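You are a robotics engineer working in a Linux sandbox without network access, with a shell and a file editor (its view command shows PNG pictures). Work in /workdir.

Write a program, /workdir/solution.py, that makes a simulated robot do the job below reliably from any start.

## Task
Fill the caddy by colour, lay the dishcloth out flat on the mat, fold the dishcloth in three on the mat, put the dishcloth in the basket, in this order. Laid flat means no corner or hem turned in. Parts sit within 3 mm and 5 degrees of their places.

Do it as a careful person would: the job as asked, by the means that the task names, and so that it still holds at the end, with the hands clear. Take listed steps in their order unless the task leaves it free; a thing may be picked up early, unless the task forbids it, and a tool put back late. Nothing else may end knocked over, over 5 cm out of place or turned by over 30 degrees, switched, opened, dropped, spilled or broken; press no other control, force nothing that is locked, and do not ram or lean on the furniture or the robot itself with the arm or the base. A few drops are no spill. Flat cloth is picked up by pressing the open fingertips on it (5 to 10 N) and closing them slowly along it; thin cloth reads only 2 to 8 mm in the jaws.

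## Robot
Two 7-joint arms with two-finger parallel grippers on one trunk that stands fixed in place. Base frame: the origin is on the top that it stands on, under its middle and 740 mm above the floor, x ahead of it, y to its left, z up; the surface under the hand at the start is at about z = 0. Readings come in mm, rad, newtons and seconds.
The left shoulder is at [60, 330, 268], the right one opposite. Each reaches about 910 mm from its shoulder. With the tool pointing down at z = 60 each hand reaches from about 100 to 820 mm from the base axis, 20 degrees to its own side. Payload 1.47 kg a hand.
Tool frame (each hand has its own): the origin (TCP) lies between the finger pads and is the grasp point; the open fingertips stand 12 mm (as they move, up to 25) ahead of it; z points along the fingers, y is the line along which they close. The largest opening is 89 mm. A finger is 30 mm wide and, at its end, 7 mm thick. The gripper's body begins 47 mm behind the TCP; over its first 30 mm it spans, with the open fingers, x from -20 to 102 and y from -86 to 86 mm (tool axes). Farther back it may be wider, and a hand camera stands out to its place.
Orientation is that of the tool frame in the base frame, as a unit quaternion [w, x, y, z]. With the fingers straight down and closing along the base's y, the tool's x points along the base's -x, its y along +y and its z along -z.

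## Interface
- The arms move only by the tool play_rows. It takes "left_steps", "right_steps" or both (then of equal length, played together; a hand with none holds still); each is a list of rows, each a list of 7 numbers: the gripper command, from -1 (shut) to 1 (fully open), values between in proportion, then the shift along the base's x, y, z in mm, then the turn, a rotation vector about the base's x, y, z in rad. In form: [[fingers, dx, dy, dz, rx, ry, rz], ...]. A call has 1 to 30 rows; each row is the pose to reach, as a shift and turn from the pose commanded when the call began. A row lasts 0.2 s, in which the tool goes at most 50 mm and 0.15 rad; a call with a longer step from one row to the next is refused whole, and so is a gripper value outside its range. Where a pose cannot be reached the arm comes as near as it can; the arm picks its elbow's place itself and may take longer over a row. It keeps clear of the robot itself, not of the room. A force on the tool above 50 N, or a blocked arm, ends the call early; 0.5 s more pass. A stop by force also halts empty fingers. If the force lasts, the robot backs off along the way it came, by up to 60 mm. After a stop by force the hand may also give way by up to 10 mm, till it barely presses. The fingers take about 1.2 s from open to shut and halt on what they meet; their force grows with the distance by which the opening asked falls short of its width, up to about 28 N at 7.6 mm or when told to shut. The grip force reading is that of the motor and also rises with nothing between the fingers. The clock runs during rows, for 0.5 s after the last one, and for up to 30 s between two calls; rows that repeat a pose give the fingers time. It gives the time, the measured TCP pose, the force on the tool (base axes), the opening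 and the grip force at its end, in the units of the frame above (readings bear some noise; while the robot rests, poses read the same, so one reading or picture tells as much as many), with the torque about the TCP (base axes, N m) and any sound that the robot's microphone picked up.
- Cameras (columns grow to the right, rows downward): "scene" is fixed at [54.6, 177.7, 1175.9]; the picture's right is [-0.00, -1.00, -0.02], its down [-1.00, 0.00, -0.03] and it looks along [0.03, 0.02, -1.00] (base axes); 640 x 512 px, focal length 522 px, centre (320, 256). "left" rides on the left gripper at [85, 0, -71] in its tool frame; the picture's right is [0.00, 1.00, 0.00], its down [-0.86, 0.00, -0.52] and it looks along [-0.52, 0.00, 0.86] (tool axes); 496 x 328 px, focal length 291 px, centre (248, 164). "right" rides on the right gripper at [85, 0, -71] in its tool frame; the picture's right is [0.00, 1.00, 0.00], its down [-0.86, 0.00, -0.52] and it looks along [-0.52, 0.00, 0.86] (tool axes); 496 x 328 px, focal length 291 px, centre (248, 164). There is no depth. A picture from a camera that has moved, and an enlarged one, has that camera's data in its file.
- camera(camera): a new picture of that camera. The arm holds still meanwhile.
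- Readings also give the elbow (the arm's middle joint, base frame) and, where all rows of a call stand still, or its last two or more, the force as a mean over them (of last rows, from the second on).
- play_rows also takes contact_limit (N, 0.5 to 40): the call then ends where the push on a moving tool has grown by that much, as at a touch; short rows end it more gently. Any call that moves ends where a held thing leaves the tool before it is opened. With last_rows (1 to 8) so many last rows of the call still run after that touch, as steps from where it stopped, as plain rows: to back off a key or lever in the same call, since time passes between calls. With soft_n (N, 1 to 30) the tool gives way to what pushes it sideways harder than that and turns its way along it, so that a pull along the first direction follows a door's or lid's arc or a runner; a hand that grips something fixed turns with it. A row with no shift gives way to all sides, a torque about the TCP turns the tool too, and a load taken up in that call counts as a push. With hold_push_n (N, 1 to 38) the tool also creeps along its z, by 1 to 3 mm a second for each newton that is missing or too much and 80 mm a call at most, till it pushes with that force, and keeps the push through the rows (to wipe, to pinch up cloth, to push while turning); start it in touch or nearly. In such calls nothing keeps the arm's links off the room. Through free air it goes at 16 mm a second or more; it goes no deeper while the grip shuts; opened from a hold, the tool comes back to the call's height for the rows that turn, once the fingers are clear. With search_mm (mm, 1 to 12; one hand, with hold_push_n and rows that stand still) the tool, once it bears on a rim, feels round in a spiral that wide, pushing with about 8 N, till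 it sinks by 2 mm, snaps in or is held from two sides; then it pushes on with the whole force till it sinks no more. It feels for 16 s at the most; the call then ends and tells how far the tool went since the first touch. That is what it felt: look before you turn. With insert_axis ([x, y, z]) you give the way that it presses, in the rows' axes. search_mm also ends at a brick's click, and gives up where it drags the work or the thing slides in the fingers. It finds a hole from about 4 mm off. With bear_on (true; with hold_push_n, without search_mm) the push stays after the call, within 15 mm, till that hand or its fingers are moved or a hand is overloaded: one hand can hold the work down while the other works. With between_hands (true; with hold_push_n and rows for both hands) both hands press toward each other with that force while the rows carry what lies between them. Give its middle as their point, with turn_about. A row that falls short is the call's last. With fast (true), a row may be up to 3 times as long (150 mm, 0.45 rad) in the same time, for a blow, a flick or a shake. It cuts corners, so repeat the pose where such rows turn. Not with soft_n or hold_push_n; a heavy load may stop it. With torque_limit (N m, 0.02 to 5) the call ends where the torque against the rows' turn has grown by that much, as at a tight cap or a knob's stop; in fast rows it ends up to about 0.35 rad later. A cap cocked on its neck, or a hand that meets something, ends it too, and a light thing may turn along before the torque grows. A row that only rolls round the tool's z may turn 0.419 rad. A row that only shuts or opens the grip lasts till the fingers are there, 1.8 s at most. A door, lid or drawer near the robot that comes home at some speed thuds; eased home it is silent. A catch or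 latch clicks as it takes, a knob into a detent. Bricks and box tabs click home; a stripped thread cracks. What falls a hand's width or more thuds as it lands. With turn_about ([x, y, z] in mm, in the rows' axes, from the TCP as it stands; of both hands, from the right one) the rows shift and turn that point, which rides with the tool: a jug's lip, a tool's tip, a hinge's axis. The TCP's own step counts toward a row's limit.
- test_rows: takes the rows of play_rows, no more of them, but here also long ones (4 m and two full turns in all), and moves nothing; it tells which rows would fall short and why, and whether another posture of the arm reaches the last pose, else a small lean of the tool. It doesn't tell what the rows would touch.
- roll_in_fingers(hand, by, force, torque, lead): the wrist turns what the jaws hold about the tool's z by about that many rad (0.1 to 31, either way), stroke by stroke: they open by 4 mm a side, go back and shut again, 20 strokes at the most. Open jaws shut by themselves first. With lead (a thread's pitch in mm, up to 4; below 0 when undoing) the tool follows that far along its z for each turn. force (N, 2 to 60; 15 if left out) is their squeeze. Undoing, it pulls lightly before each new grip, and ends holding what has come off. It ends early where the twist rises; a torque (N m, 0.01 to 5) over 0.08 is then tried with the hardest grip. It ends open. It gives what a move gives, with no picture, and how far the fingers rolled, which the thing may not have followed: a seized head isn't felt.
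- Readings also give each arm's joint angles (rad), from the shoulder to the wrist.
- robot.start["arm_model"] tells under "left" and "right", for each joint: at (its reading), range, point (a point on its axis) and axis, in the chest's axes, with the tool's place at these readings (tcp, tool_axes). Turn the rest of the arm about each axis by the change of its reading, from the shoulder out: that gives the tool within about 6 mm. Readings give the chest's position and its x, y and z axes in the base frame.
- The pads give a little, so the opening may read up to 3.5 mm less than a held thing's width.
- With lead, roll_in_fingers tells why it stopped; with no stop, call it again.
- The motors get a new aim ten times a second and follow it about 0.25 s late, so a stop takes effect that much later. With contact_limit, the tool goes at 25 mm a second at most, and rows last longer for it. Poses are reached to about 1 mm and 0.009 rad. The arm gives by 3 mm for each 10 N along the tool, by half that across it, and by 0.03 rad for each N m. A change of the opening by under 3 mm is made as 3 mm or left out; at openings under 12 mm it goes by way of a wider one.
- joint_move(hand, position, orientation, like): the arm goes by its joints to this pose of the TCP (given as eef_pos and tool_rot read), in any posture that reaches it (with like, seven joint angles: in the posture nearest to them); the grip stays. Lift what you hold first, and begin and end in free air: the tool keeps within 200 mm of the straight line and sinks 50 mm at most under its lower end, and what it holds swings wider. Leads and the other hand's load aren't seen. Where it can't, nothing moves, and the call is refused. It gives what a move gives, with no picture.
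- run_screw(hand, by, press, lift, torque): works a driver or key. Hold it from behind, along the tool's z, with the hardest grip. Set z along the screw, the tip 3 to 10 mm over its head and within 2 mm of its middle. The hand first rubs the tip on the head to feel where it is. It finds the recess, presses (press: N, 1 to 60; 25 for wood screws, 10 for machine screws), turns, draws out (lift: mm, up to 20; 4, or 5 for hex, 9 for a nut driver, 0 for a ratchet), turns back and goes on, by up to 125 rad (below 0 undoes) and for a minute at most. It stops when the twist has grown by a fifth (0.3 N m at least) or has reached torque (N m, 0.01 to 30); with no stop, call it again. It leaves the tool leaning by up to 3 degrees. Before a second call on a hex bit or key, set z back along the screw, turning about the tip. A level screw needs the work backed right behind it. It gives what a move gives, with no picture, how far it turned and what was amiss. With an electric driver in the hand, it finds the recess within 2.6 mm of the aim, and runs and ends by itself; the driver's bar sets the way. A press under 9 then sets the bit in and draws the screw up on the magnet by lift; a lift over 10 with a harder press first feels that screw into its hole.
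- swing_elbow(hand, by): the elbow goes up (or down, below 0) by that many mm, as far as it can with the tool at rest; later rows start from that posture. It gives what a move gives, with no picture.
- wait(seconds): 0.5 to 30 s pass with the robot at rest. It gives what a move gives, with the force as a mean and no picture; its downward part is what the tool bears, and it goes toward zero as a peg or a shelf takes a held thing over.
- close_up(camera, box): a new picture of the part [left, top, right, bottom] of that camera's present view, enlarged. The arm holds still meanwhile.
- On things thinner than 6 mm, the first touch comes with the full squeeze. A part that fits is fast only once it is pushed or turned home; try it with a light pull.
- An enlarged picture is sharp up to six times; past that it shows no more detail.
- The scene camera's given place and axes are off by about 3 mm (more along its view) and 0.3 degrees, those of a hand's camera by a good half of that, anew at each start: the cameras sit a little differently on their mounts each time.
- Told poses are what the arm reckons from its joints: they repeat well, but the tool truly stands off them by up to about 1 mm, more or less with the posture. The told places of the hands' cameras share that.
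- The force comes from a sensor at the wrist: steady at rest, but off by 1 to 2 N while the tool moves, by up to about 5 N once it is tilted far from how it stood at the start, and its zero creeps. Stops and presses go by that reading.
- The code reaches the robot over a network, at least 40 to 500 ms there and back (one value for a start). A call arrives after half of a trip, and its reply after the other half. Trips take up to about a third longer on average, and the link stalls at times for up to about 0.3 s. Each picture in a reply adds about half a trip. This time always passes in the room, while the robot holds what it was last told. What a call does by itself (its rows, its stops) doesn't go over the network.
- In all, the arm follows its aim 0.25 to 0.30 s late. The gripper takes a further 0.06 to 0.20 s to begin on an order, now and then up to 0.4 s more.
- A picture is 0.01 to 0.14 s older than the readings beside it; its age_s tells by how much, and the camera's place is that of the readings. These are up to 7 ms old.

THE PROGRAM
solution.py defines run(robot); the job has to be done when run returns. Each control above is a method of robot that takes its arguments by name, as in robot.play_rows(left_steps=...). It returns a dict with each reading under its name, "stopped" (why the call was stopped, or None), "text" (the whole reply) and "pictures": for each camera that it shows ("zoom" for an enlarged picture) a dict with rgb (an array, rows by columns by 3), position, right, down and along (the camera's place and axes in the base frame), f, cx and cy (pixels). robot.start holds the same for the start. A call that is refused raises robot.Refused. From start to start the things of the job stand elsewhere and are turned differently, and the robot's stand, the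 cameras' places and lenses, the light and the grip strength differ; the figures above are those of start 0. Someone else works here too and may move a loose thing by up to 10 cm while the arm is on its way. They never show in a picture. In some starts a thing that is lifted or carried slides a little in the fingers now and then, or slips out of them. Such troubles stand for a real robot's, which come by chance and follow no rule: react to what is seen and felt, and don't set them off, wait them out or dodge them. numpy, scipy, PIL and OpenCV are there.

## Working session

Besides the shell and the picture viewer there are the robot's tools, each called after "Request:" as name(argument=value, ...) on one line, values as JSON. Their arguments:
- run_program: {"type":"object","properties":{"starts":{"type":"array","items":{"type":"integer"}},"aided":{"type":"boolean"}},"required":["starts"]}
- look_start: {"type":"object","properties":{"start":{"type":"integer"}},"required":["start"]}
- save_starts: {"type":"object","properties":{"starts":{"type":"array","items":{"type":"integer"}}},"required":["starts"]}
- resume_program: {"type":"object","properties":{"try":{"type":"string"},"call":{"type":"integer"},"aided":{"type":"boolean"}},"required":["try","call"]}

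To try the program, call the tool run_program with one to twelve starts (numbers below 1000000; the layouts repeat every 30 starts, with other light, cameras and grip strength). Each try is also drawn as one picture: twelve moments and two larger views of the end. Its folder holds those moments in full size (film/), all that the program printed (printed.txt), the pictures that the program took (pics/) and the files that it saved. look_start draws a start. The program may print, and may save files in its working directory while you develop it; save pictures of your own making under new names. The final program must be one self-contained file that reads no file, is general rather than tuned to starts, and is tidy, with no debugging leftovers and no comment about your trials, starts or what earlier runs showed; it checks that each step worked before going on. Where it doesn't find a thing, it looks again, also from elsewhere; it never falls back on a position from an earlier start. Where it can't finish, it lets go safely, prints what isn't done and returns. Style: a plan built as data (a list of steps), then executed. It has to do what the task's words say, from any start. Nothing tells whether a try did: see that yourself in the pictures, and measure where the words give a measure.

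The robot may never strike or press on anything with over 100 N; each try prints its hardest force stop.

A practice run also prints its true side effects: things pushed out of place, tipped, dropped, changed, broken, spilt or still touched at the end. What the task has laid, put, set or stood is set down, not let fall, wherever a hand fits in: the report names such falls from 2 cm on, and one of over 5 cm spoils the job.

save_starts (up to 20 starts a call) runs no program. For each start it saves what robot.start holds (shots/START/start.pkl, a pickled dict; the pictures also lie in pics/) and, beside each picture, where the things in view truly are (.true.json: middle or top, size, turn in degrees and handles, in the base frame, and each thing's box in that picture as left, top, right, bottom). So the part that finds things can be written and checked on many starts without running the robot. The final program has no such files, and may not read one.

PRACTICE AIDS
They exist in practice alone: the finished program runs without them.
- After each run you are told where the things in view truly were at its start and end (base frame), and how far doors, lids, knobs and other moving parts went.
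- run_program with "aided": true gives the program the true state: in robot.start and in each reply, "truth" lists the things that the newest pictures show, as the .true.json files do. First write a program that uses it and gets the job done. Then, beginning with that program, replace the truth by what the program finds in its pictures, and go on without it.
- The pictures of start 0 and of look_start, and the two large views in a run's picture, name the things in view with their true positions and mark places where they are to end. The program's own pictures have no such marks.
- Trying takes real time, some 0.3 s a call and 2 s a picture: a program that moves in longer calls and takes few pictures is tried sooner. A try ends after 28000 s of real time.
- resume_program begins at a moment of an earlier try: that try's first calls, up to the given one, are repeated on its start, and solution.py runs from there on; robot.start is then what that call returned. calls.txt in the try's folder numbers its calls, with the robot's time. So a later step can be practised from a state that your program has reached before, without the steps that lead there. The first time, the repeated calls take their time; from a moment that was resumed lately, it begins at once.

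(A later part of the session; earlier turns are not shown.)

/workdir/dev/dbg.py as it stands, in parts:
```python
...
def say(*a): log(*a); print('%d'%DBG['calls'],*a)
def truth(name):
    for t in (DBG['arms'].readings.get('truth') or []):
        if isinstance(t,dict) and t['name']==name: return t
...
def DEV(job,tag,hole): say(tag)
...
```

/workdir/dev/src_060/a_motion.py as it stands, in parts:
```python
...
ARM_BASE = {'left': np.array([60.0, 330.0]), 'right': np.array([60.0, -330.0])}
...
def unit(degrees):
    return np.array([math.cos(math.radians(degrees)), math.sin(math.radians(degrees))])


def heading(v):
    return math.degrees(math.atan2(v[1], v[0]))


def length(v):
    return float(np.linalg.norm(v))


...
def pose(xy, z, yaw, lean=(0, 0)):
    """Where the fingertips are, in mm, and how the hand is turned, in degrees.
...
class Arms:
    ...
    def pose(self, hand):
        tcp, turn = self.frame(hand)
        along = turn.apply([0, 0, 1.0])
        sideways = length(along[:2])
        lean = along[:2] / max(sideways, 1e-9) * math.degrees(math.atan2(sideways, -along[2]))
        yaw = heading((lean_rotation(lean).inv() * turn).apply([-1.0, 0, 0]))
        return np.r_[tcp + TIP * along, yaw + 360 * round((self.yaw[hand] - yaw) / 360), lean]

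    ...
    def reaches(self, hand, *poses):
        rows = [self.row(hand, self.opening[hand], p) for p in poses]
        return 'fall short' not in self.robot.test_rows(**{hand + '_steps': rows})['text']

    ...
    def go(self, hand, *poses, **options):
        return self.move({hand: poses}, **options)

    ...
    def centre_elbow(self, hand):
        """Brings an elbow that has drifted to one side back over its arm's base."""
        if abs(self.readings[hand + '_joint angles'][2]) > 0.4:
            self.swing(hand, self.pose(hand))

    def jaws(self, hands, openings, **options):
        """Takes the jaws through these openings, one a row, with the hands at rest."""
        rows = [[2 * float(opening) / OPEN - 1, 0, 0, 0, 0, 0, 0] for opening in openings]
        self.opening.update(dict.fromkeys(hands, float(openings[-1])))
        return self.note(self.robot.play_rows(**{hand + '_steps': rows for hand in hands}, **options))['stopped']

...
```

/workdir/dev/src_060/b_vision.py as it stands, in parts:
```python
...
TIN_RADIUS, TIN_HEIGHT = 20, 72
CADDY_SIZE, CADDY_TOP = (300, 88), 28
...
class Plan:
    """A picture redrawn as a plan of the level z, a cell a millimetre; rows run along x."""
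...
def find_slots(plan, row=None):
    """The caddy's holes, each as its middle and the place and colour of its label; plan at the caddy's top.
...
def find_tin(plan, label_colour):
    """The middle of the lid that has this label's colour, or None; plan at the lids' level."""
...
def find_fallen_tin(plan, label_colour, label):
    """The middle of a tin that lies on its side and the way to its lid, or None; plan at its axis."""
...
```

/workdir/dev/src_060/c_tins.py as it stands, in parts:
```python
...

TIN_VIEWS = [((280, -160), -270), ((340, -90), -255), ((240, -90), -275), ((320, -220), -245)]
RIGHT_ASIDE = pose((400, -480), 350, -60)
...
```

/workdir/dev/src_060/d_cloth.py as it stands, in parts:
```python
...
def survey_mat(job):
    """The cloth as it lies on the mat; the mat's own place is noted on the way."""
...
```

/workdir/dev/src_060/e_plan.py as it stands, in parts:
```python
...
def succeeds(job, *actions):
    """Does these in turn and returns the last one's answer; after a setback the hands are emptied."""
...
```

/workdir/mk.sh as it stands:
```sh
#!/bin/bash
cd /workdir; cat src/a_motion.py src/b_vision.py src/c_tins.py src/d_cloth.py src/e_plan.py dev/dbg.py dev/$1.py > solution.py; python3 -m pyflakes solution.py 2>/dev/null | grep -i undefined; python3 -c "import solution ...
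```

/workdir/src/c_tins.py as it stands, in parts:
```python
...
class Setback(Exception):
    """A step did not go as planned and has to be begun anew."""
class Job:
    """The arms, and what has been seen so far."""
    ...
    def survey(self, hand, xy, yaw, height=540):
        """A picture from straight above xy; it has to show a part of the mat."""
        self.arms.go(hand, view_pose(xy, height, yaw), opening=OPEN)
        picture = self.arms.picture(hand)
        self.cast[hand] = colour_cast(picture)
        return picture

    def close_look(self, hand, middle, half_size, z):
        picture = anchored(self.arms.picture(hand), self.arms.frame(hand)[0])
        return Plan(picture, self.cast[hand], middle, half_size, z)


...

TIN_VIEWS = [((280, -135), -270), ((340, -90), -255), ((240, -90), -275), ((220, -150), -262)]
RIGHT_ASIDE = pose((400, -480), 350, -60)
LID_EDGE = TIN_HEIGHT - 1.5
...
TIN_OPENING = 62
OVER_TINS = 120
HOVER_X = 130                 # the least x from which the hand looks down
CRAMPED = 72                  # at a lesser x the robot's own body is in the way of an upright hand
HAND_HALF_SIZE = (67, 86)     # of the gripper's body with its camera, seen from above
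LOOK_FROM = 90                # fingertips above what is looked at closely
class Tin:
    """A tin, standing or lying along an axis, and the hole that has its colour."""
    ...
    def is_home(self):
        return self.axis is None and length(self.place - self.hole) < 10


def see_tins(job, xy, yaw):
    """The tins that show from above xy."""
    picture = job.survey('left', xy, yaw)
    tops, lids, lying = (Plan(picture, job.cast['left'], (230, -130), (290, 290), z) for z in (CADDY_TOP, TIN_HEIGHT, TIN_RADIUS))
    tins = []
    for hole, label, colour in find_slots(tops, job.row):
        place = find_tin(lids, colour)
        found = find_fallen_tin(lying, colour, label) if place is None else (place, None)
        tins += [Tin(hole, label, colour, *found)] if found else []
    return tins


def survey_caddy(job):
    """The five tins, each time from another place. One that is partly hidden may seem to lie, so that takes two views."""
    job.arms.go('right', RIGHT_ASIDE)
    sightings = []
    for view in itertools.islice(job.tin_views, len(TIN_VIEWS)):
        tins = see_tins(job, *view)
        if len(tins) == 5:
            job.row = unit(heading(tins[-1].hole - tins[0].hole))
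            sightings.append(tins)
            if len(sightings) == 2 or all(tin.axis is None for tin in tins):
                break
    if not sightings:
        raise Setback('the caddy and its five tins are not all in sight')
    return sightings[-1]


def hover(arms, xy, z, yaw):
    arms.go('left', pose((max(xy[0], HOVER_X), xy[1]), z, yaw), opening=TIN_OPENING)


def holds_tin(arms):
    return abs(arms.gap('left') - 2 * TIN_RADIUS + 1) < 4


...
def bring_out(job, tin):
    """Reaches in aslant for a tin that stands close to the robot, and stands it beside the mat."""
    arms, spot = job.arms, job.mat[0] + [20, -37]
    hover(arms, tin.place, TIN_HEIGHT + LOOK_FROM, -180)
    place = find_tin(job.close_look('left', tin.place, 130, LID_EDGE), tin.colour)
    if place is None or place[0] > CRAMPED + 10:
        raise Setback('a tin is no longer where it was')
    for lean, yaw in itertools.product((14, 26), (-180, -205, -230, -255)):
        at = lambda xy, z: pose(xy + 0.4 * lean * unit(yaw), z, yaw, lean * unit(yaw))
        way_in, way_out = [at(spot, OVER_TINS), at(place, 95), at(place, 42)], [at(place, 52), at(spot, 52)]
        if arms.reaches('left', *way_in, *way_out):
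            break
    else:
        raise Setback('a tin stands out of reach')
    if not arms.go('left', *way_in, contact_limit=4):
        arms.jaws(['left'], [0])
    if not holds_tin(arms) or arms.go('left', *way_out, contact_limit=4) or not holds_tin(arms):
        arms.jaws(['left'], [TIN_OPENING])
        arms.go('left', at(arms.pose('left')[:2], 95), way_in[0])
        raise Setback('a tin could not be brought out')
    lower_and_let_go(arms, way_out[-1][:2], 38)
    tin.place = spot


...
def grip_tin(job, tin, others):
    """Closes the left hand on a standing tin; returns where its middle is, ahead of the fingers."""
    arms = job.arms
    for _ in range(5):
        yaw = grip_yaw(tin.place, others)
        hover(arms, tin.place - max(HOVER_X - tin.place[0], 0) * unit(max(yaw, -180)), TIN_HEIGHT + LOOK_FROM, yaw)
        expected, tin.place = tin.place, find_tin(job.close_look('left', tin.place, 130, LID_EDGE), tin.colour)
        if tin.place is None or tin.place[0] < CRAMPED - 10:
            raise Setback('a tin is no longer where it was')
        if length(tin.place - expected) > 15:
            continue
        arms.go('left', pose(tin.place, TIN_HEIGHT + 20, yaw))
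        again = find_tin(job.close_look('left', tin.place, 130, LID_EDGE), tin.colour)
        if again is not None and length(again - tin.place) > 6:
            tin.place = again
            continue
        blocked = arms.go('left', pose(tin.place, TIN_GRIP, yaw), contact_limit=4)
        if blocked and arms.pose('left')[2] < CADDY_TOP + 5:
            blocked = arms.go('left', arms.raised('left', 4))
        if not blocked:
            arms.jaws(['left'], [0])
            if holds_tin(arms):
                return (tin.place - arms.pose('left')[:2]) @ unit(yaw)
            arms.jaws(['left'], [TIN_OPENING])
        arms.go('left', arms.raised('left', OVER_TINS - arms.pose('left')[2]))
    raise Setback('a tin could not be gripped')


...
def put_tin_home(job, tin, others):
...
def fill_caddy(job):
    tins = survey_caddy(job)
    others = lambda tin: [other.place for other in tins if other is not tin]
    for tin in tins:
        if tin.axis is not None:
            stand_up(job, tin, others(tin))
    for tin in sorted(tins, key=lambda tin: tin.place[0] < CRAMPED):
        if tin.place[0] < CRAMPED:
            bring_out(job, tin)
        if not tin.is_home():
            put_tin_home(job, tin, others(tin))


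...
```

Request:
run_program(starts=[89,87,61,86,60,62], aided=true)

```text
start 89: the program ran to its end; ended at 213 s after 140 calls; force stops 0; side effects: none; picture: runs/065_start89/film.png
truly, at the start (base frame, mm): mint tin middle [222.0, -125.0, 36.0], turned 125.0 degrees; assam tin middle [434.0, -120.0, 36.0], turned 44.0 degrees; rooibos tin middle [75.0, -102.0, 36.0], turned 131.0 degrees; camomile tin middle [363.0, -116.0, 36.0], turned 72.0 degrees; jasmine tin middle [296.0, -118.0, 36.0], turned 97.0 degrees; dishcloth middle [268.0, 566.0, 23.0], its own corners [[150.0, 472.0, 9.0], [392.0, 529.0, 13.0], [385.0, 662.0, 9.0], [136.0, 620.0, 9.0]], 32% lying open; cloth basket top [241.0, 566.0, 8.0], turned 96.0 degrees; basket middle [241.0, 566.0, 21.0], turned 96.0 degrees
truly, at the end (base frame, mm): mint tin middle [410.0, -237.0, 42.0], turned 125.0 degrees; assam tin middle [353.0, -237.0, 42.0], turned 45.0 degrees; rooibos tin middle [296.0, -238.0, 42.0], turned 143.0 degrees; camomile tin middle [238.0, -237.0, 42.0], turned 71.0 degrees; jasmine tin middle [180.0, -237.0, 42.0], turned 98.0 degrees; dishcloth middle [268.0, 566.0, 23.0], its own corners [[150.0, 472.0, 9.0], [392.0, 529.0, 13.0], [385.0, 662.0, 9.0], [136.0, 620.0, 9.0]], 32% lying open; cloth basket top [241.0, 566.0, 8.0], turned 96.0 degrees; tea caddy middle [295.0, -225.0, 14.0], turned 90.0 degrees
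spot (80, -225)
13 SHORT left [  80.  -225.    38.8 -118.     0.     0. ] [  89.3 -193.6   39.2 -118.     0.1   -0.5]
None [  89.3 -193.6   39.2 -118.     0.1   -0.5]
16 SHORT left [  89.1 -192.9  120.  -118.     0.1   -0.2] [  89.2 -193.5   79.7 -118.     0.3   -0.2]
65 SHORT left [  88.8 -193.5   92.  -130.     0.     0. ] [ 101.6 -182.3  115.3 -130.     0.     0.3]
full after 1
5 [2.3, 2.7, 3.1, 3.1, 2.6] 5 [4.5, 5.0, 5.0, 4.7, 4.5] 5 [4.6, 5.7, 5.9, 5.1, 4.6] 5 [2.3, 2.8, 3.5, 3.1, 2.4]

start 87: the program ran to its end; ended at 342 s after 292 calls; force stops 0; side effects: none; picture: runs/065_start87/film.png
truly, at the start (base frame, mm): mint tin middle [225.0, -119.0, 36.0], turned 122.0 degrees; assam tin middle [443.0, -135.0, 36.0], turned 59.0 degrees; rooibos tin middle [89.0, -116.0, 36.0], turned 133.0 degrees; camomile tin middle [359.0, -130.0, 36.0], turned 52.0 degrees; jasmine tin middle [291.0, -140.0, 36.0], turned 101.0 degrees; dishcloth middle [249.0, 570.0, 23.0], its own corners [[112.0, 506.0, 9.0], [360.0, 505.0, 13.0], [385.0, 636.0, 9.0], [133.0, 653.0, 9.0]], 33% lying open; mat top [280.0, 180.0, 3.0], turned 90.0 degrees; cloth basket top [223.0, 576.0, 8.0], turned 83.0 degrees; basket middle [223.0, 576.0, 21.0], turned 83.0 degrees; tea caddy middle [295.0, -225.0, 14.0], turned 90.0 degrees
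truly, at the end (base frame, mm): mint tin middle [225.0, -119.0, 36.0], turned 122.0 degrees; assam tin middle [443.0, -135.0, 36.0], turned 59.0 degrees; rooibos tin middle [112.0, -221.0, 36.0], turned -165.0 degrees; camomile tin middle [236.0, -236.0, 42.0], turned 52.0 degrees; jasmine tin middle [178.0, -236.0, 42.0], turned 99.0 degrees; dishcloth middle [249.0, 570.0, 23.0], its own corners [[112.0, 506.0, 9.0], [360.0, 505.0, 13.0], [385.0, 636.0, 9.0], [133.0, 653.0, 9.0]], 33% lying open; mat top [280.0, 180.0, 3.0], turned 90.0 degrees; tea caddy middle [295.0, -225.0, 14.0], turned 90.0 degrees
left [ 113.2 -219.5   27.  -155.     0.     0. ] [ 130.  -213.5  159.2 -155.     0.2    0. ]
Setback: a tin could not be gripped
202 SHORT left [ 113.8 -219.5   92.  -155.     0.     0. ] [ 129.  -212.   158.8 -155.2    0.3    0.1]
204 SHORT left [ 113.8 -219.5   27.  -155.     0.     0. ] [ 128.9 -212.1  159.  -155.2    0.2   -0.1]
210 SHORT left [ 113.8 -219.8   92.  -155.     0.     0. ] [ 129.2 -212.1  161.8 -155.3   -0.2    0.2]
212 SHORT left [ 113.8 -219.8   27.  -155.     0.     0. ] [ 129.2 -212.1  160.7 -155.3   -0.2    0.2]
218 SHORT left [ 113.8 -219.8   92.  -155.     0.     0. ] [ 129.5 -213.5  160.8 -155.     0.2    0. ]
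220 SHORT left [ 113.8 -219.8   27.  -155.     0.     0. ] [ 129.5 -213.5  160.8 -155.     0.2    0. ]
226 SHORT left [ 113.8 -220.    92.  -155.     0.     0. ] [ 129.2 -212.3  160.4 -154.9   -0.1   -0. ]
228 SHORT left [ 113.8 -220.    27.  -155.     0.     0. ] [ 129.2 -212.3  160.6 -154.9   -0.1   -0. ]
234 SHORT left [ 113.8 -219.5   92.  -155.     0.     0. ] [ 129.4 -213.4  161.9 -154.9   -0.1   -0. ]
236 SHORT left [ 113.8 -219.5   27.  -155.     0.     0. ] [ 129.8 -213.4  161.  -154.9   -0.1   -0. ]
Setback: a tin could not be gripped
247 SHORT left [ 113.5 -219.8   92.  -155.     0.     0. ] [ 128.8 -212.6  158.1 -154.8    0.2   -0.3]
249 SHORT left [ 113.5 -219.8   27.  -155.     0.     0. ] [ 128.9 -212.4  156.  -154.8    0.2   -0.3]
255 SHORT left [ 113.5 -219.8   92.  -155.     0.     0. ] [ 129.6 -213.   162.9 -154.8   -0.3   -0.1]
257 SHORT left [ 113.5 -219.8   27.  -155.     0.     0. ] [ 129.5 -212.9  161.6 -154.8   -0.3   -0.1]
261 SHORT left [ 130.  -212.8  162.  -155.     0.     0. ] [ 129.1 -213.5  141.3 -154.9   -0.3   -0.2]
263 SHORT left [ 113.5 -219.8   92.  -155.     0.     0. ] [ 129.5 -213.2  141.3 -154.8   -0.3   -0.1]
265 SHORT left [ 113.5 -219.8   27.  -155.     0.     0. ] [ 129.5 -213.2  141.3 -154.8   -0.3   -0.1]
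271 SHORT left [ 114.  -219.2   92.  -155.     0.     0. ] [ 129.7 -212.9  160.9 -154.9    0.     0. ]
273 SHORT left [ 114.  -219.2   27.  -155.     0.     0. ] [ 129.5 -212.9  159.9 -154.9    0.     0. ]
279 SHORT left [ 113.8 -219.5   92.  -155.     0.     0. ] [ 129.4 -213.   161.5 -154.9    0.     0. ]
281 SHORT left [ 113.8 -219.5   27.  -155.     0.     0. ] [ 129.2 -213.   160.4 -154.9    0.     0. ]
Setback: a tin could not be gripped
5 [1.0, 1.1, 181.8, 133.9, 218.3] 5 [1.9, 3.1, 181.1, 133.1, 217.1] 5 [1.7, 2.3, 181.9, 132.2, 218.1] 5 [1.0, 0.8, 182.1, 133.2, 218.7]

start 61: the program ran to its end; ended at 246 s after 163 calls; force stops 0; side effects: none; picture: runs/065_start61/film.png
truly, at the start (base frame, mm): mint tin middle [225.0, -135.0, 36.0], turned 129.0 degrees; assam tin middle [433.0, -124.0, 36.0], turned 53.0 degrees; rooibos tin middle [91.0, -122.0, 36.0], turned 154.0 degrees; camomile tin middle [355.0, -127.0, 36.0], turned 84.0 degrees; jasmine tin middle [290.0, -114.0, 36.0], turned 96.0 degrees; dishcloth middle [280.0, 585.0, 23.0], its own corners [[148.0, 512.0, 9.0], [396.0, 528.0, 13.0], [411.0, 660.0, 9.0], [159.0, 660.0, 9.0]], 32% lying open; mat top [280.0, 180.0, 3.0], turned 90.0 degrees; cloth basket top [254.0, 589.0, 8.0], turned 87.0 degrees; basket middle [254.0, 589.0, 21.0], turned 87.0 degrees; tea caddy middle [295.0, -225.0, 14.0], turned 90.0 degrees
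truly, at the end (base frame, mm): mint tin middle [412.0, -237.0, 42.0], turned 130.0 degrees; assam tin middle [354.0, -236.0, 42.0], turned 54.0 degrees; rooibos tin middle [294.0, -237.0, 42.0], turned -144.0 degrees; camomile tin middle [237.0, -237.0, 42.0], turned 84.0 degrees; jasmine tin middle [179.0, -237.0, 42.0], turned 100.0 degrees; dishcloth middle [280.0, 585.0, 23.0], its own corners [[148.0, 512.0, 9.0], [396.0, 528.0, 13.0], [411.0, 660.0, 9.0], [159.0, 660.0, 9.0]], 32% lying open; mat top [280.0, 180.0, 3.0], turned 90.0 degrees; cloth basket top [254.0, 589.0, 8.0], turned 87.0 degrees; tea caddy middle [295.0, -225.0, 14.0], turned 90.0 degrees
spot (62, -195)
13 SHORT left [  62.  -195.    39.4 -118.     0.     0. ] [  69.6 -185.3   39.7 -118.2   -0.3    0.2]
None [  69.6 -185.3   39.7 -118.2   -0.3    0.2]
16 SHORT left [  69.3 -185.7  120.  -118.2   -0.1    0.2] [  69.  -185.6   53.4 -118.2   -0.2    0.1]
Setback: a tin slid in the fingers
full after 2
5 [1.7, 1.5, 3.1, 4.9, 5.8] 5 [4.8, 4.8, 4.5, 4.8, 5.2] 0 [] 5 [0.5, 1.4, 1.5, 5.6, 5.4]

start 86: the program ran to its end; ended at 281 s after 156 calls; force stops 0; side effects: none; picture: runs/065_start86/film.png
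truly, at the start (base frame, mm): mint tin middle [222.0, -125.0, 36.0], turned 125.0 degrees; assam tin middle [434.0, -124.0, 36.0], turned 44.0 degrees; rooibos tin middle [105.0, -114.0, 36.0], turned 144.0 degrees; camomile tin middle [364.0, -125.0, 36.0], turned 80.0 degrees; jasmine tin middle [290.0, -140.0, 36.0], turned 95.0 degrees; dishcloth middle [297.0, 609.0, 23.0], its own corners [[190.0, 504.0, 9.0], [424.0, 585.0, 13.0], [403.0, 717.0, 9.0], [160.0, 650.0, 9.0]], 32% lying open; cloth basket top [271.0, 606.0, 8.0], turned 102.0 degrees; basket middle [271.0, 606.0, 21.0], turned 102.0 degrees; tea caddy middle [295.0, -225.0, 14.0], turned 90.0 degrees
truly, at the end (base frame, mm): mint tin middle [412.0, -237.0, 42.0], turned 126.0 degrees; assam tin middle [354.0, -237.0, 42.0], turned 45.0 degrees; rooibos tin middle [296.0, -238.0, 42.0], turned 145.0 degrees; camomile tin middle [237.0, -237.0, 42.0], turned 81.0 degrees; jasmine tin middle [179.0, -237.0, 42.0], turned 95.0 degrees; dishcloth middle [297.0, 609.0, 23.0], its own corners [[190.0, 504.0, 9.0], [424.0, 585.0, 13.0], [403.0, 717.0, 9.0], [160.0, 650.0, 9.0]], 32% lying open; mat top [280.0, 180.0, 3.0], turned 90.0 degrees; cloth basket top [271.0, 606.0, 8.0], turned 102.0 degrees; tea caddy middle [295.0, -225.0, 14.0], turned 90.0 degrees
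spot (95, -205)
7 WALL left 22 [ 159.1 -110.2  211.1 -197.7   -1.    -6.1]
7 STOP stopped in row 13 (left hand): the arm was blocked (upper arm on something outside); the commanded pose is now
9 STOP stopped in row 4 (left hand): the arm was blocked (upper arm on something outside); the commanded pose is now 
stopped in row 1 (left hand): the force on the tool changed by as much as was asked; the commanded pose now lies on the row's line, as far along as the tool got [ 103.  -113.7   27.4 -179.9   -0.3    0.1]
Setback: a tin slid in the fingers
full after 2
5 [2.3, 2.5, 4.5, 4.4, 5.1] 5 [2.8, 3.6, 4.3, 4.3, 5.4] 5 [2.5, 3.3, 4.9, 4.7, 5.4] 5 [0.6, 0.6, 3.3, 3.2, 3.5]

start 60: the program ran to its end; ended at 74 s after 70 calls; force stops 0; side effects: none; picture: runs/065_start60/film.png
truly, at the start (base frame, mm): mint tin middle [223.0, -126.0, 36.0], turned 129.0 degrees; assam tin middle [440.0, -123.0, 36.0], turned 40.0 degrees; rooibos tin middle [100.0, -140.0, 36.0], turned 160.0 degrees; camomile tin middle [358.0, -137.0, 36.0], turned 84.0 degrees; jasmine tin middle [293.0, -125.0, 36.0], turned 100.0 degrees; dishcloth middle [304.0, 585.0, 23.0], its own corners [[164.0, 529.0, 9.0], [412.0, 515.0, 13.0], [444.0, 644.0, 9.0], [193.0, 675.0, 9.0]], 32% lying open; cloth basket top [278.0, 593.0, 8.0], turned 80.0 degrees; basket middle [278.0, 593.0, 21.0], turned 80.0 degrees; tea caddy middle [295.0, -225.0, 14.0], turned 90.0 degrees
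truly, at the end (base frame, mm): mint tin middle [223.0, -126.0, 36.0], turned 129.0 degrees; assam tin middle [440.0, -123.0, 36.0], turned 40.0 degrees; rooibos tin middle [44.0, -167.0, 36.0], turned -138.0 degrees; jasmine tin middle [293.0, -125.0, 36.0], turned 100.0 degrees; dishcloth middle [304.0, 585.0, 23.0], its own corners [[164.0, 529.0, 9.0], [412.0, 515.0, 13.0], [444.0, 644.0, 9.0], [193.0, 675.0, 9.0]], 32% lying open; mat top [280.0, 180.0, 3.0], turned 90.0 degrees; cloth basket top [278.0, 593.0, 8.0], turned 80.0 degrees; tea caddy middle [295.0, -225.0, 14.0], turned 90.0 degrees
6.8 -127.2  414.  -262.     4.3  -30.7] [  45.9 -164.5   82.8 -117.9   -0.3   -0. ]
25 SHORT left [ 280. -112.  414. -270.    0.  -31.] [  45.9 -164.5   82.8 -117.9   -0.3   -0. ]
Setback: the caddy and its five tins are not all in sight
28 SHORT left [ 334.   -67.8  414.  -255.     8.   -29.9] [  45.9 -164.5   82.8 -117.9   -0.3   -0. ]
30 SHORT left [ 242.   -67.1  414.  -275.    -2.7  -30.9] [  45.9 -164.5   82.8 -117.9   -0.3   -0. ]
32 SHORT left [ 216.8 -127.2  414.  -262.     4.3  -30.7] [  45.9 -164.5   82.8 -117.9   -0.3   -0. ]
34 SHORT left [ 280. -112.  414. -270.    0.  -31.] [  45.9 -164.5   82.8 -117.9   -0.3   -0. ]
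Setback: the caddy and its five tins are not all in sight
37 SHORT left [ 334.   -67.8  414.  -255.     8.   -29.9] [  45.9 -164.5   82.8 -117.9   -0.3   -0. ]
39 SHORT left [ 242.   -67.1  414.  -275.    -2.7  -30.9] [  45.9 -164.5   82.8 -117.9   -0.3   -0. ]
41 SHORT left [ 216.8 -127.2  414.  -262.     4.3  -30.7] [  45.9 -164.5   82.8 -117.9   -0.3   -0. ]
43 SHORT left [ 280. -112.  414. -270.    0.  -31.] [  45.9 -164.5   82.8 -117.9   -0.3   -0. ]
Setback: the caddy and its five tins are not all in sight
46 SHORT left [ 334.   -67.8  414.  -255.     8.   -29.9] [  45.9 -164.5   82.8 -117.9   -0.3   -0. ]
48 SHORT left [ 242.   -67.1  414.  -275.    -2.7  -30.9] [  45.9 -164.5   82.8 -117.9   -0.3   -0. ]
50 SHORT left [ 216.8 -127.2  414.  -262.     4.3  -30.7] [  45.9 -164.5   82.8 -117.9   -0.3   -0. ]
52 SHORT left [ 280. -112.  414. -270.    0.  -31.] [  45.9 -164.5   82.8 -117.9   -0.3   -0. ]
Setback: the caddy and its five tins are not all in sight
55 SHORT left [ 334.   -67.8  414.  -255.     8.   -29.9] [  45.9 -164.5   82.8 -117.9   -0.3   -0. ]
57 SHORT left [ 242.   -67.1  414.  -275.    -2.7  -30.9] [  45.9 -164.5   82.8 -117.9   -0.3   -0. ]
59 SHORT left [ 216.8 -127.2  414.  -262.     4.3  -30.7] [  45.9 -164.5   82.8 -117.9   -0.3   -0. ]
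61 SHORT left [ 280. -112.  414. -270.    0.  -31.] [  45.9 -164.5   82.8 -117.9   -0.3   -0. ]
Setback: the caddy and its five tins are not all in sight
63 SHORT left [ 280. -112.  414. -270.    0.  -31.] [  45.9 -164.5   82.8 -117.9   -0.3   -0. ]
0 [] 65 SHORT left [ 334.   -67.8  414.  -255.     8.   -29.9] [  45.9 -164.5   82.8 -117.9   -0.3   -0. ]
0 [] 67 SHORT left [ 242.   -67.1  414.  -275.    -2.7  -30.9] [  45.9 -164.5   82.8 -117.9   -0.3   -0. ]
0 [] 69 SHORT left [ 216.8 -127.2  414.  -262.     4.3  -30.7] [  45.9 -164.5   82.8 -117.9   -0.3   -0. ]
0 []

start 62: the program ran to its end; ended at 212 s after 138 calls; force stops 0; side effects: none; picture: runs/065_start62/film.png
truly, at the start (base frame, mm): mint tin middle [222.0, -125.0, 36.0], turned 125.0 degrees; assam tin middle [437.0, -134.0, 36.0], turned 47.0 degrees; rooibos tin middle [99.0, -135.0, 36.0], turned 158.0 degrees; camomile tin middle [365.0, -145.0, 36.0], turned 90.0 degrees; jasmine tin middle [291.0, -129.0, 36.0], turned 105.0 degrees; dishcloth middle [264.0, 593.0, 23.0], its own corners [[139.0, 510.0, 9.0], [384.0, 547.0, 13.0], [388.0, 680.0, 9.0], [137.0, 658.0, 9.0]], 32% lying open; mat top [280.0, 180.0, 3.0], turned 90.0 degrees; cloth basket top [237.0, 595.0, 8.0], turned 92.0 degrees; basket middle [237.0, 595.0, 21.0], turned 92.0 degrees; tea caddy middle [295.0, -225.0, 14.0], turned 90.0 degrees
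truly, at the end (base frame, mm): mint tin middle [412.0, -238.0, 42.0], turned 126.0 degrees; assam tin middle [353.0, -238.0, 42.0], turned 48.0 degrees; rooibos tin middle [295.0, -238.0, 42.0], turned -115.0 degrees; camomile tin middle [236.0, -237.0, 42.0], turned 91.0 degrees; jasmine tin middle [179.0, -237.0, 42.0], turned 105.0 degrees; dishcloth middle [264.0, 593.0, 23.0], its own corners [[139.0, 510.0, 9.0], [384.0, 547.0, 13.0], [388.0, 680.0, 9.0], [137.0, 658.0, 9.0]], 32% lying open; mat top [280.0, 180.0, 3.0], turned 90.0 degrees; tea caddy middle [295.0, -225.0, 14.0], turned 90.0 degrees
spot (105, -180)
None [ 104.1 -180.3   38.4 -118.2   -0.1    0.1]
16 SHORT left [ 104.9 -180.3  120.  -118.2   -0.1   -0.1] [ 104.6 -180.    94.  -118.2   -0.2   -0.1]
full after 1
5 [0.8, 1.9, 3.3, 4.2, 4.7] 5 [3.2, 4.7, 5.8, 6.5, 7.0] 5 [2.5, 3.8, 5.6, 5.8, 5.8] 5 [1.6, 1.3, 2.6, 2.2, 2.4]
```

```bash
cd /workdir && ls runs/065_start86 | head -8; head -12 runs/065_start86/log.txt | cut -c1-230; head -9 runs/065_start62/log.txt | cut -c1-230
cat > dev/y4.py <<'E'
@guarded
def run(robot):
    job=Job(robot); survey_mat(job); arms=job.arms
    survey_caddy(job); arms.go('left',pose((240,-160),170,-180)); arms.centre_elbow('left'); arms.go('left',pose((140,-120),162,-180))
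    print(arms.readings['left_joint angles'],arms.readings['right_joint angles'])
    spot=job.mat[0]+[20,-37]; res={}
    for y in (-120,-150,-175,-200,-220,-240):
        for x in (0,25,50,75,100,120):
            place=np.array([x,y],float); ok=[]
            for lean,yaw in itertools.product((0,14,26),(-205,-180,-155,-130,-112)):
                at=lambda xy,z: pose(xy+0.4*lean*unit(yaw),z,yaw,lean*unit(yaw))
                ok.append(arms.reaches('left',at(spot,OVER_TINS),at(place,95),at(place,42),at(place,52),at(spot,52)))
            res[x,y]=ok
        print(y,' | '.join(' '.join(''.join('.x'[o] for o in res[x,y][i:i+5]) for i in (0,5,10)) for x in (0,25,50,75,100,120)))
E
./mk.sh y4
```

```text
003_survey_mat_r.pkl
003_survey_mat_r.png
006_see_tins_l.pkl
006_see_tins_l.png
008_grip_tin_l.pkl
008_grip_tin_l.png
010_grip_tin_l.pkl
010_grip_tin_l.png
  1   5.0 move left [ 380.3  560.5  219.4 -140.    -0.1   -0. ] F [ 0.1  0.  -0.2] gap 88.8 q -0.88 -0.27 0.24 2.26 0.07 1.14 0.02
  2   8.7 move right [320.4 157.  413.6 -90.1   0.1  30.9] F [ 0.3 -0.7  0. ] gap 88.8 q 0.81 -0.12 0.13 1.76 0.36 1.07 -0.73
  3   8.7 pic 003_survey_mat_r [[190, 504, 9], [424, 585, 13], [403, 717, 9], [160, 650, 9]] [248 134 252 149] open 0.32 top 54.0
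  4  13.4 move right [ 399.1 -480.8  350.5  -60.    -0.2   -0.1] F [ 0.1 -0.1 -0.4] gap 88.8 q 0.58 -0.52 -0.73 1.95 -0.34 1.60 -2.18
  5  18.4 move left [ 279.8 -112.2  414.3 -270.2   -0.2  -31.2] F [0.1 0.  0.2] gap 88.8 q -0.03 -0.48 0.74 1.92 0.76 1.27 -0.98
  6  18.4 pic 006_see_tins_l [[190, 504, 9], [424, 585, 13], [403, 717, 9], [160, 650, 9]] [248 134 252 149] open 0.32 top 54.0
  7  24.4 WALL left 22 [ 159.1 -110.2  211.1 -197.7   -1.    -6.1]
  7  24.4 STOP stopped in row 13 (left hand): the arm was blocked (upper arm on something outside); the commanded pose is now
  7  24.4 move left [ 159.1 -110.2  211.1 -197.7   -1.    -6.1] F [ 0.1 -0.2  0.2] gap 62.0 q -0.21 -0.76 1.25 2.14 0.83 1.30 0.41
  8  24.4 pic 008_grip_tin_l [[190, 504, 9], [424, 585, 13], [403, 717, 9], [160, 650, 9]] [248 134 252 149] open 0.32 top 54.0
  9  27.9 STOP stopped in row 4 (left hand): the arm was blocked (upper arm on something outside); the commanded pose is now 
  9  27.9 move left [ 104.3 -114.   106.2 -182.5   -1.4   -0.3] F [ 0.  -0.2  0.2] gap 62.0 q -0.26 -0.69 1.58 2.22 0.83 1.09 0.81
  1   4.8 move left [ 379.5  559.9  219.8 -140.3   -0.1   -0. ] F [ 0.2 -0.1  0.2] gap 88.9 q -0.69 -0.26 0.06 2.26 0.02 1.14 0.06
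  2   8.4 move right [319.8 156.7 413.9 -89.7   0.1  31. ] F [ 0.3 -0.2 -0.3] gap 88.9 q 0.65 -0.13 0.28 1.76 0.39 1.08 -0.75
  3   8.4 pic 003_survey_mat_r [[139, 510, 9], [384, 547, 13], [388, 680, 9], [137, 658, 9]] [248 133 252 148] open 0.32 top 54.0
  4  12.6 move right [ 399.7 -480.3  350.   -60.1   -0.2   -0. ] F [0.  0.1 0. ] gap 88.9 q 0.37 -0.45 -0.59 1.96 -0.24 1.56 -2.27
  5  17.3 move left [ 280.1 -111.9  414.1 -269.9    0.   -30.8] F [-0.2  0.1  0. ] gap 88.9 q 0.14 -0.42 0.64 1.93 0.67 1.21 -0.92
  6  17.3 pic 006_see_tins_l [[139, 510, 9], [384, 547, 13], [388, 680, 9], [137, 658, 9]] [248 133 252 148] open 0.32 top 54.0
  7  22.0 move left [ 130.4 -135.1  162.1 -179.7    0.5   -0.2] F [ 0.  -0.2 -0.2] gap 62.0 q -0.33 -0.71 1.52 2.06 0.76 1.23 0.87
  8  22.0 pic 008_grip_tin_l [[139, 510, 9], [384, 547, 13], [388, 680, 9], [137, 658, 9]] [248 133 252 148] open 0.32 top 54.0
  9  23.3 move left [  98.7 -135.3   91.8 -180.2    0.     0.2] F [0.2 0.3 0.1] gap 62.0 q -0.36 -0.71 1.71 2.15 0.83 1.06 0.90
```

Request:
run_program(starts=[62], aided=true)

```text
start 62: the program ran to its end; ended at 97 s after 549 calls; force stops 0; side effects: none; picture: runs/066_start62/film.png
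truly, at the start (base frame, mm): mint tin middle [222.0, -125.0, 36.0], turned 125.0 degrees; assam tin middle [437.0, -134.0, 36.0], turned 47.0 degrees; rooibos tin middle [99.0, -135.0, 36.0], turned 158.0 degrees; camomile tin middle [365.0, -145.0, 36.0], turned 90.0 degrees; jasmine tin middle [291.0, -129.0, 36.0], turned 105.0 degrees; dishcloth middle [264.0, 593.0, 23.0], its own corners [[139.0, 510.0, 9.0], [384.0, 547.0, 13.0], [388.0, 680.0, 9.0], [137.0, 658.0, 9.0]], 32% lying open; mat top [280.0, 180.0, 3.0], turned 90.0 degrees; cloth basket top [237.0, 595.0, 8.0], turned 92.0 degrees; basket middle [237.0, 595.0, 21.0], turned 92.0 degrees; tea caddy middle [295.0, -225.0, 14.0], turned 90.0 degrees
truly, at the end (base frame, mm): mint tin middle [222.0, -125.0, 36.0], turned 125.0 degrees; assam tin middle [437.0, -134.0, 36.0], turned 47.0 degrees; rooibos tin middle [99.0, -135.0, 36.0], turned 158.0 degrees; camomile tin middle [365.0, -145.0, 36.0], turned 90.0 degrees; jasmine tin middle [291.0, -129.0, 36.0], turned 105.0 degrees; dishcloth middle [264.0, 593.0, 23.0], its own corners [[139.0, 510.0, 9.0], [384.0, 547.0, 13.0], [388.0, 680.0, 9.0], [137.0, 658.0, 9.0]], 32% lying open; mat top [280.0, 180.0, 3.0], turned 90.0 degrees; cloth basket top [237.0, 595.0, 8.0], turned 92.0 degrees; tea caddy middle [295.0, -225.0, 14.0], turned 90.0 degrees
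[1.237, 0.003, 0.155, 2.162, 0.003, 0.976, 1.391] [0.372, -0.445, -0.595, 1.96, -0.246, 1.555, -2.269]
-120 xxxxx xxxxx xxxx. | xxxxx xxxxx xxxxx | xxxxx xxxxx xxxxx | xxxxx xxxxx xxxxx | xxxxx xxxxx xxxxx | xxxxx xxxxx xxxxx
-150 x..xx ..xxx .xxxx | ...x. .xxxx .xxxx | ..xxx .xxxx xxxxx | xxxxx xxxxx xxxxx | xxxxx xxxxx xxxxx | xxxxx xxxxx xxxxx
-175 ..... ...xx ..xxx | ..... ..x.. .xxxx | ..... .xxxx .xxxx | ..... xxxxx .xxxx | xxxxx xxxxx xxxxx | xxxxx xxxxx xxxxx
-200 ..... ..... ..... | ..... ..... ....x | ..... ..... ..xxx | ..... ..... ..xxx | ..... ..xxx .xxxx | .xxxx .xxxx .xxxx
-220 ..... ..... ..... | ..... ..... ..... | ..... ..... ..... | ..... ..... ...xx | ..... ...xx ...xx | ..... ..xxx ..xxx
-240 ..... ..... ..... | ..... ..... ..... | ..... ..... ..... | ..... ..... ..... | ..... ..... ....x | ..... ...xx ...xx
```

```bash
cd /workdir && cp dev/src_060/c_tins.py src/c_tins.py && python3 - <<'E'
s=open('src/c_tins.py').read()
def swap(a,b):
    global s
    assert s.count(a)==1,a
    s=s.replace(a,b)
old=s[s.index('def survey_caddy(job):'):s.index('def hover(')]
swap(old,'''def see_tins(job, xy, yaw):
    """The tins that show from above xy."""
    picture = job.survey('left', xy, yaw)
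    tops, lids, lying = (Plan(picture, job.cast['left'], (230, -130), (290, 290), z) for z in (CADDY_TOP, TIN_HEIGHT, TIN_RADIUS))
    tins = []
    for hole, label, colour in find_slots(tops, job.row):
        place = find_tin(lids, colour)
        found = find_fallen_tin(lying, colour, label) if place is None else (place, None)
        tins += [Tin(hole, label, colour, *found)] if found else []
    return tins


def survey_caddy(job):
    """The five tins. One that is partly hidden may seem to lie, so a lying one is looked at from a second place."""
    job.arms.go('right', RIGHT_ASIDE)
    sightings = []
    for view in TIN_VIEWS:
        tins = see_tins(job, *view)
        job.arms.centre_elbow('left')
        if len(tins) == 5:
            job.row = unit(heading(tins[-1].hole - tins[0].hole))
            sightings.append(tins)
            if len(sightings) == 2 or all(tin.axis is None for tin in tins):
                break
    if not sightings:
        raise Setback('the caddy and its five tins are not all in sight')
    return sightings[-1]


def is_cramped(place, margin=0):
    """Whether the robot's post or its right arm is in the way of an upright left hand."""
    return min(place[0] - 72, (place - ARM_BASE['right']) @ unit(48) - 145) < margin


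''')
swap("((320, -220), -245)]","((220, -150), -262)]")
swap("CRAMPED = 72                  # at a lesser x the robot's own body is in the way of an upright hand\n","")
swap("length(self.place - self.hole) < 10","length(self.place - self.hole) < 12")
old=s[s.index("    hover(arms, tin.place, TIN_HEIGHT + LOOK_FROM, -180)"):s.index("    else:\n        raise Setback('a tin stands out of reach')")]
swap(old,'''    lookout = np.array([135, max(tin.place[1], -160)])
    hover(arms, lookout, TIN_HEIGHT + LOOK_FROM, np.clip(heading(lookout - tin.place), 0, 65) - 180)
    place = find_tin(job.close_look('left', tin.place, 130, LID_EDGE), tin.colour)
    if place is None or not is_cramped(place, 10):
        raise Setback('a tin is no longer where it was')
    to_arm = unit(heading(ARM_BASE['right'] - place))
    for spare, lean, yaw in itertools.product((10, 0), (14, 26), (-180, -205, -230, -255, -155, -130, -112)):
        at = lambda xy, z: pose(xy + 0.4 * lean * unit(yaw), z, yaw, lean * unit(yaw))
        way_in, way_out = [at(spot, OVER_TINS), at(place, 95), at(place, 42)], [at(place, 52), at(spot, 52)]
        if arms.reaches('left', *way_in, at(place + spare * to_arm, 95), *way_out):
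            say('bring', spare, lean, yaw, place) #DEV
            break
''')
swap("tin.place is None or tin.place[0] < CRAMPED - 10","tin.place is None or is_cramped(tin.place, -10)")
swap('''    for tin in sorted(tins, key=lambda tin: tin.place[0] < CRAMPED):
        if tin.place[0] < CRAMPED:
            bring_out(job, tin)
        if not tin.is_home():
            put_tin_home(job, tin, others(tin))
''','''    for tin in sorted((tin for tin in tins if not tin.is_home()), key=lambda tin: is_cramped(tin.place)):
        if is_cramped(tin.place):
            bring_out(job, tin)
        put_tin_home(job, tin, others(tin))
''')
open('src/c_tins.py','w').write(s)
E
cat > dev/y3.py <<'E'
SPOTS={(75,-102):(85,-212),(89,-116):(117,-232),(91,-122):(55,-195),(105,-114):(100,-195),(100,-140):(25,-168),(99,-135):(45,-95)}
@guarded
def run(robot):
    job=Job(robot); survey_mat(job); arms=job.arms
    tins=survey_caddy(job); tin=min(tins,key=lambda t:t.place[0]); others=[t.place for t in tins if t is not tin]
    at0=np.array(truth('rooibos tin')['centre'][:2]); place=np.array(SPOTS[min(SPOTS,key=lambda k:length(at0-k))],float)
    spot=tin.place; lean,yaw=26,(-118 if place[1]<-150 else -180)
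    at=lambda xy,z: pose(xy+0.4*lean*unit(yaw),z,yaw,lean*unit(yaw))
    arms.go('left',pose((150,-110),170,-170),at(spot,120),opening=TIN_OPENING); arms.go('left',at(spot,42),contact_limit=4); arms.jaws(['left'],[0])
    arms.go('left',at(spot,50),at(place,50),contact_limit=4); arms.go('left',at(place,38),contact_limit=4); arms.jaws(['left'],[56])
    arms.go('left',at(place,92),at(spot,120),pose((180,-110),200,-170)); print('spot',place)
    for i in range(4):
        if succeeds(job,fill_caddy,caddy_is_full): print('full after',i+1); break
E
./mk.sh y3
```

```text
(no output)
```

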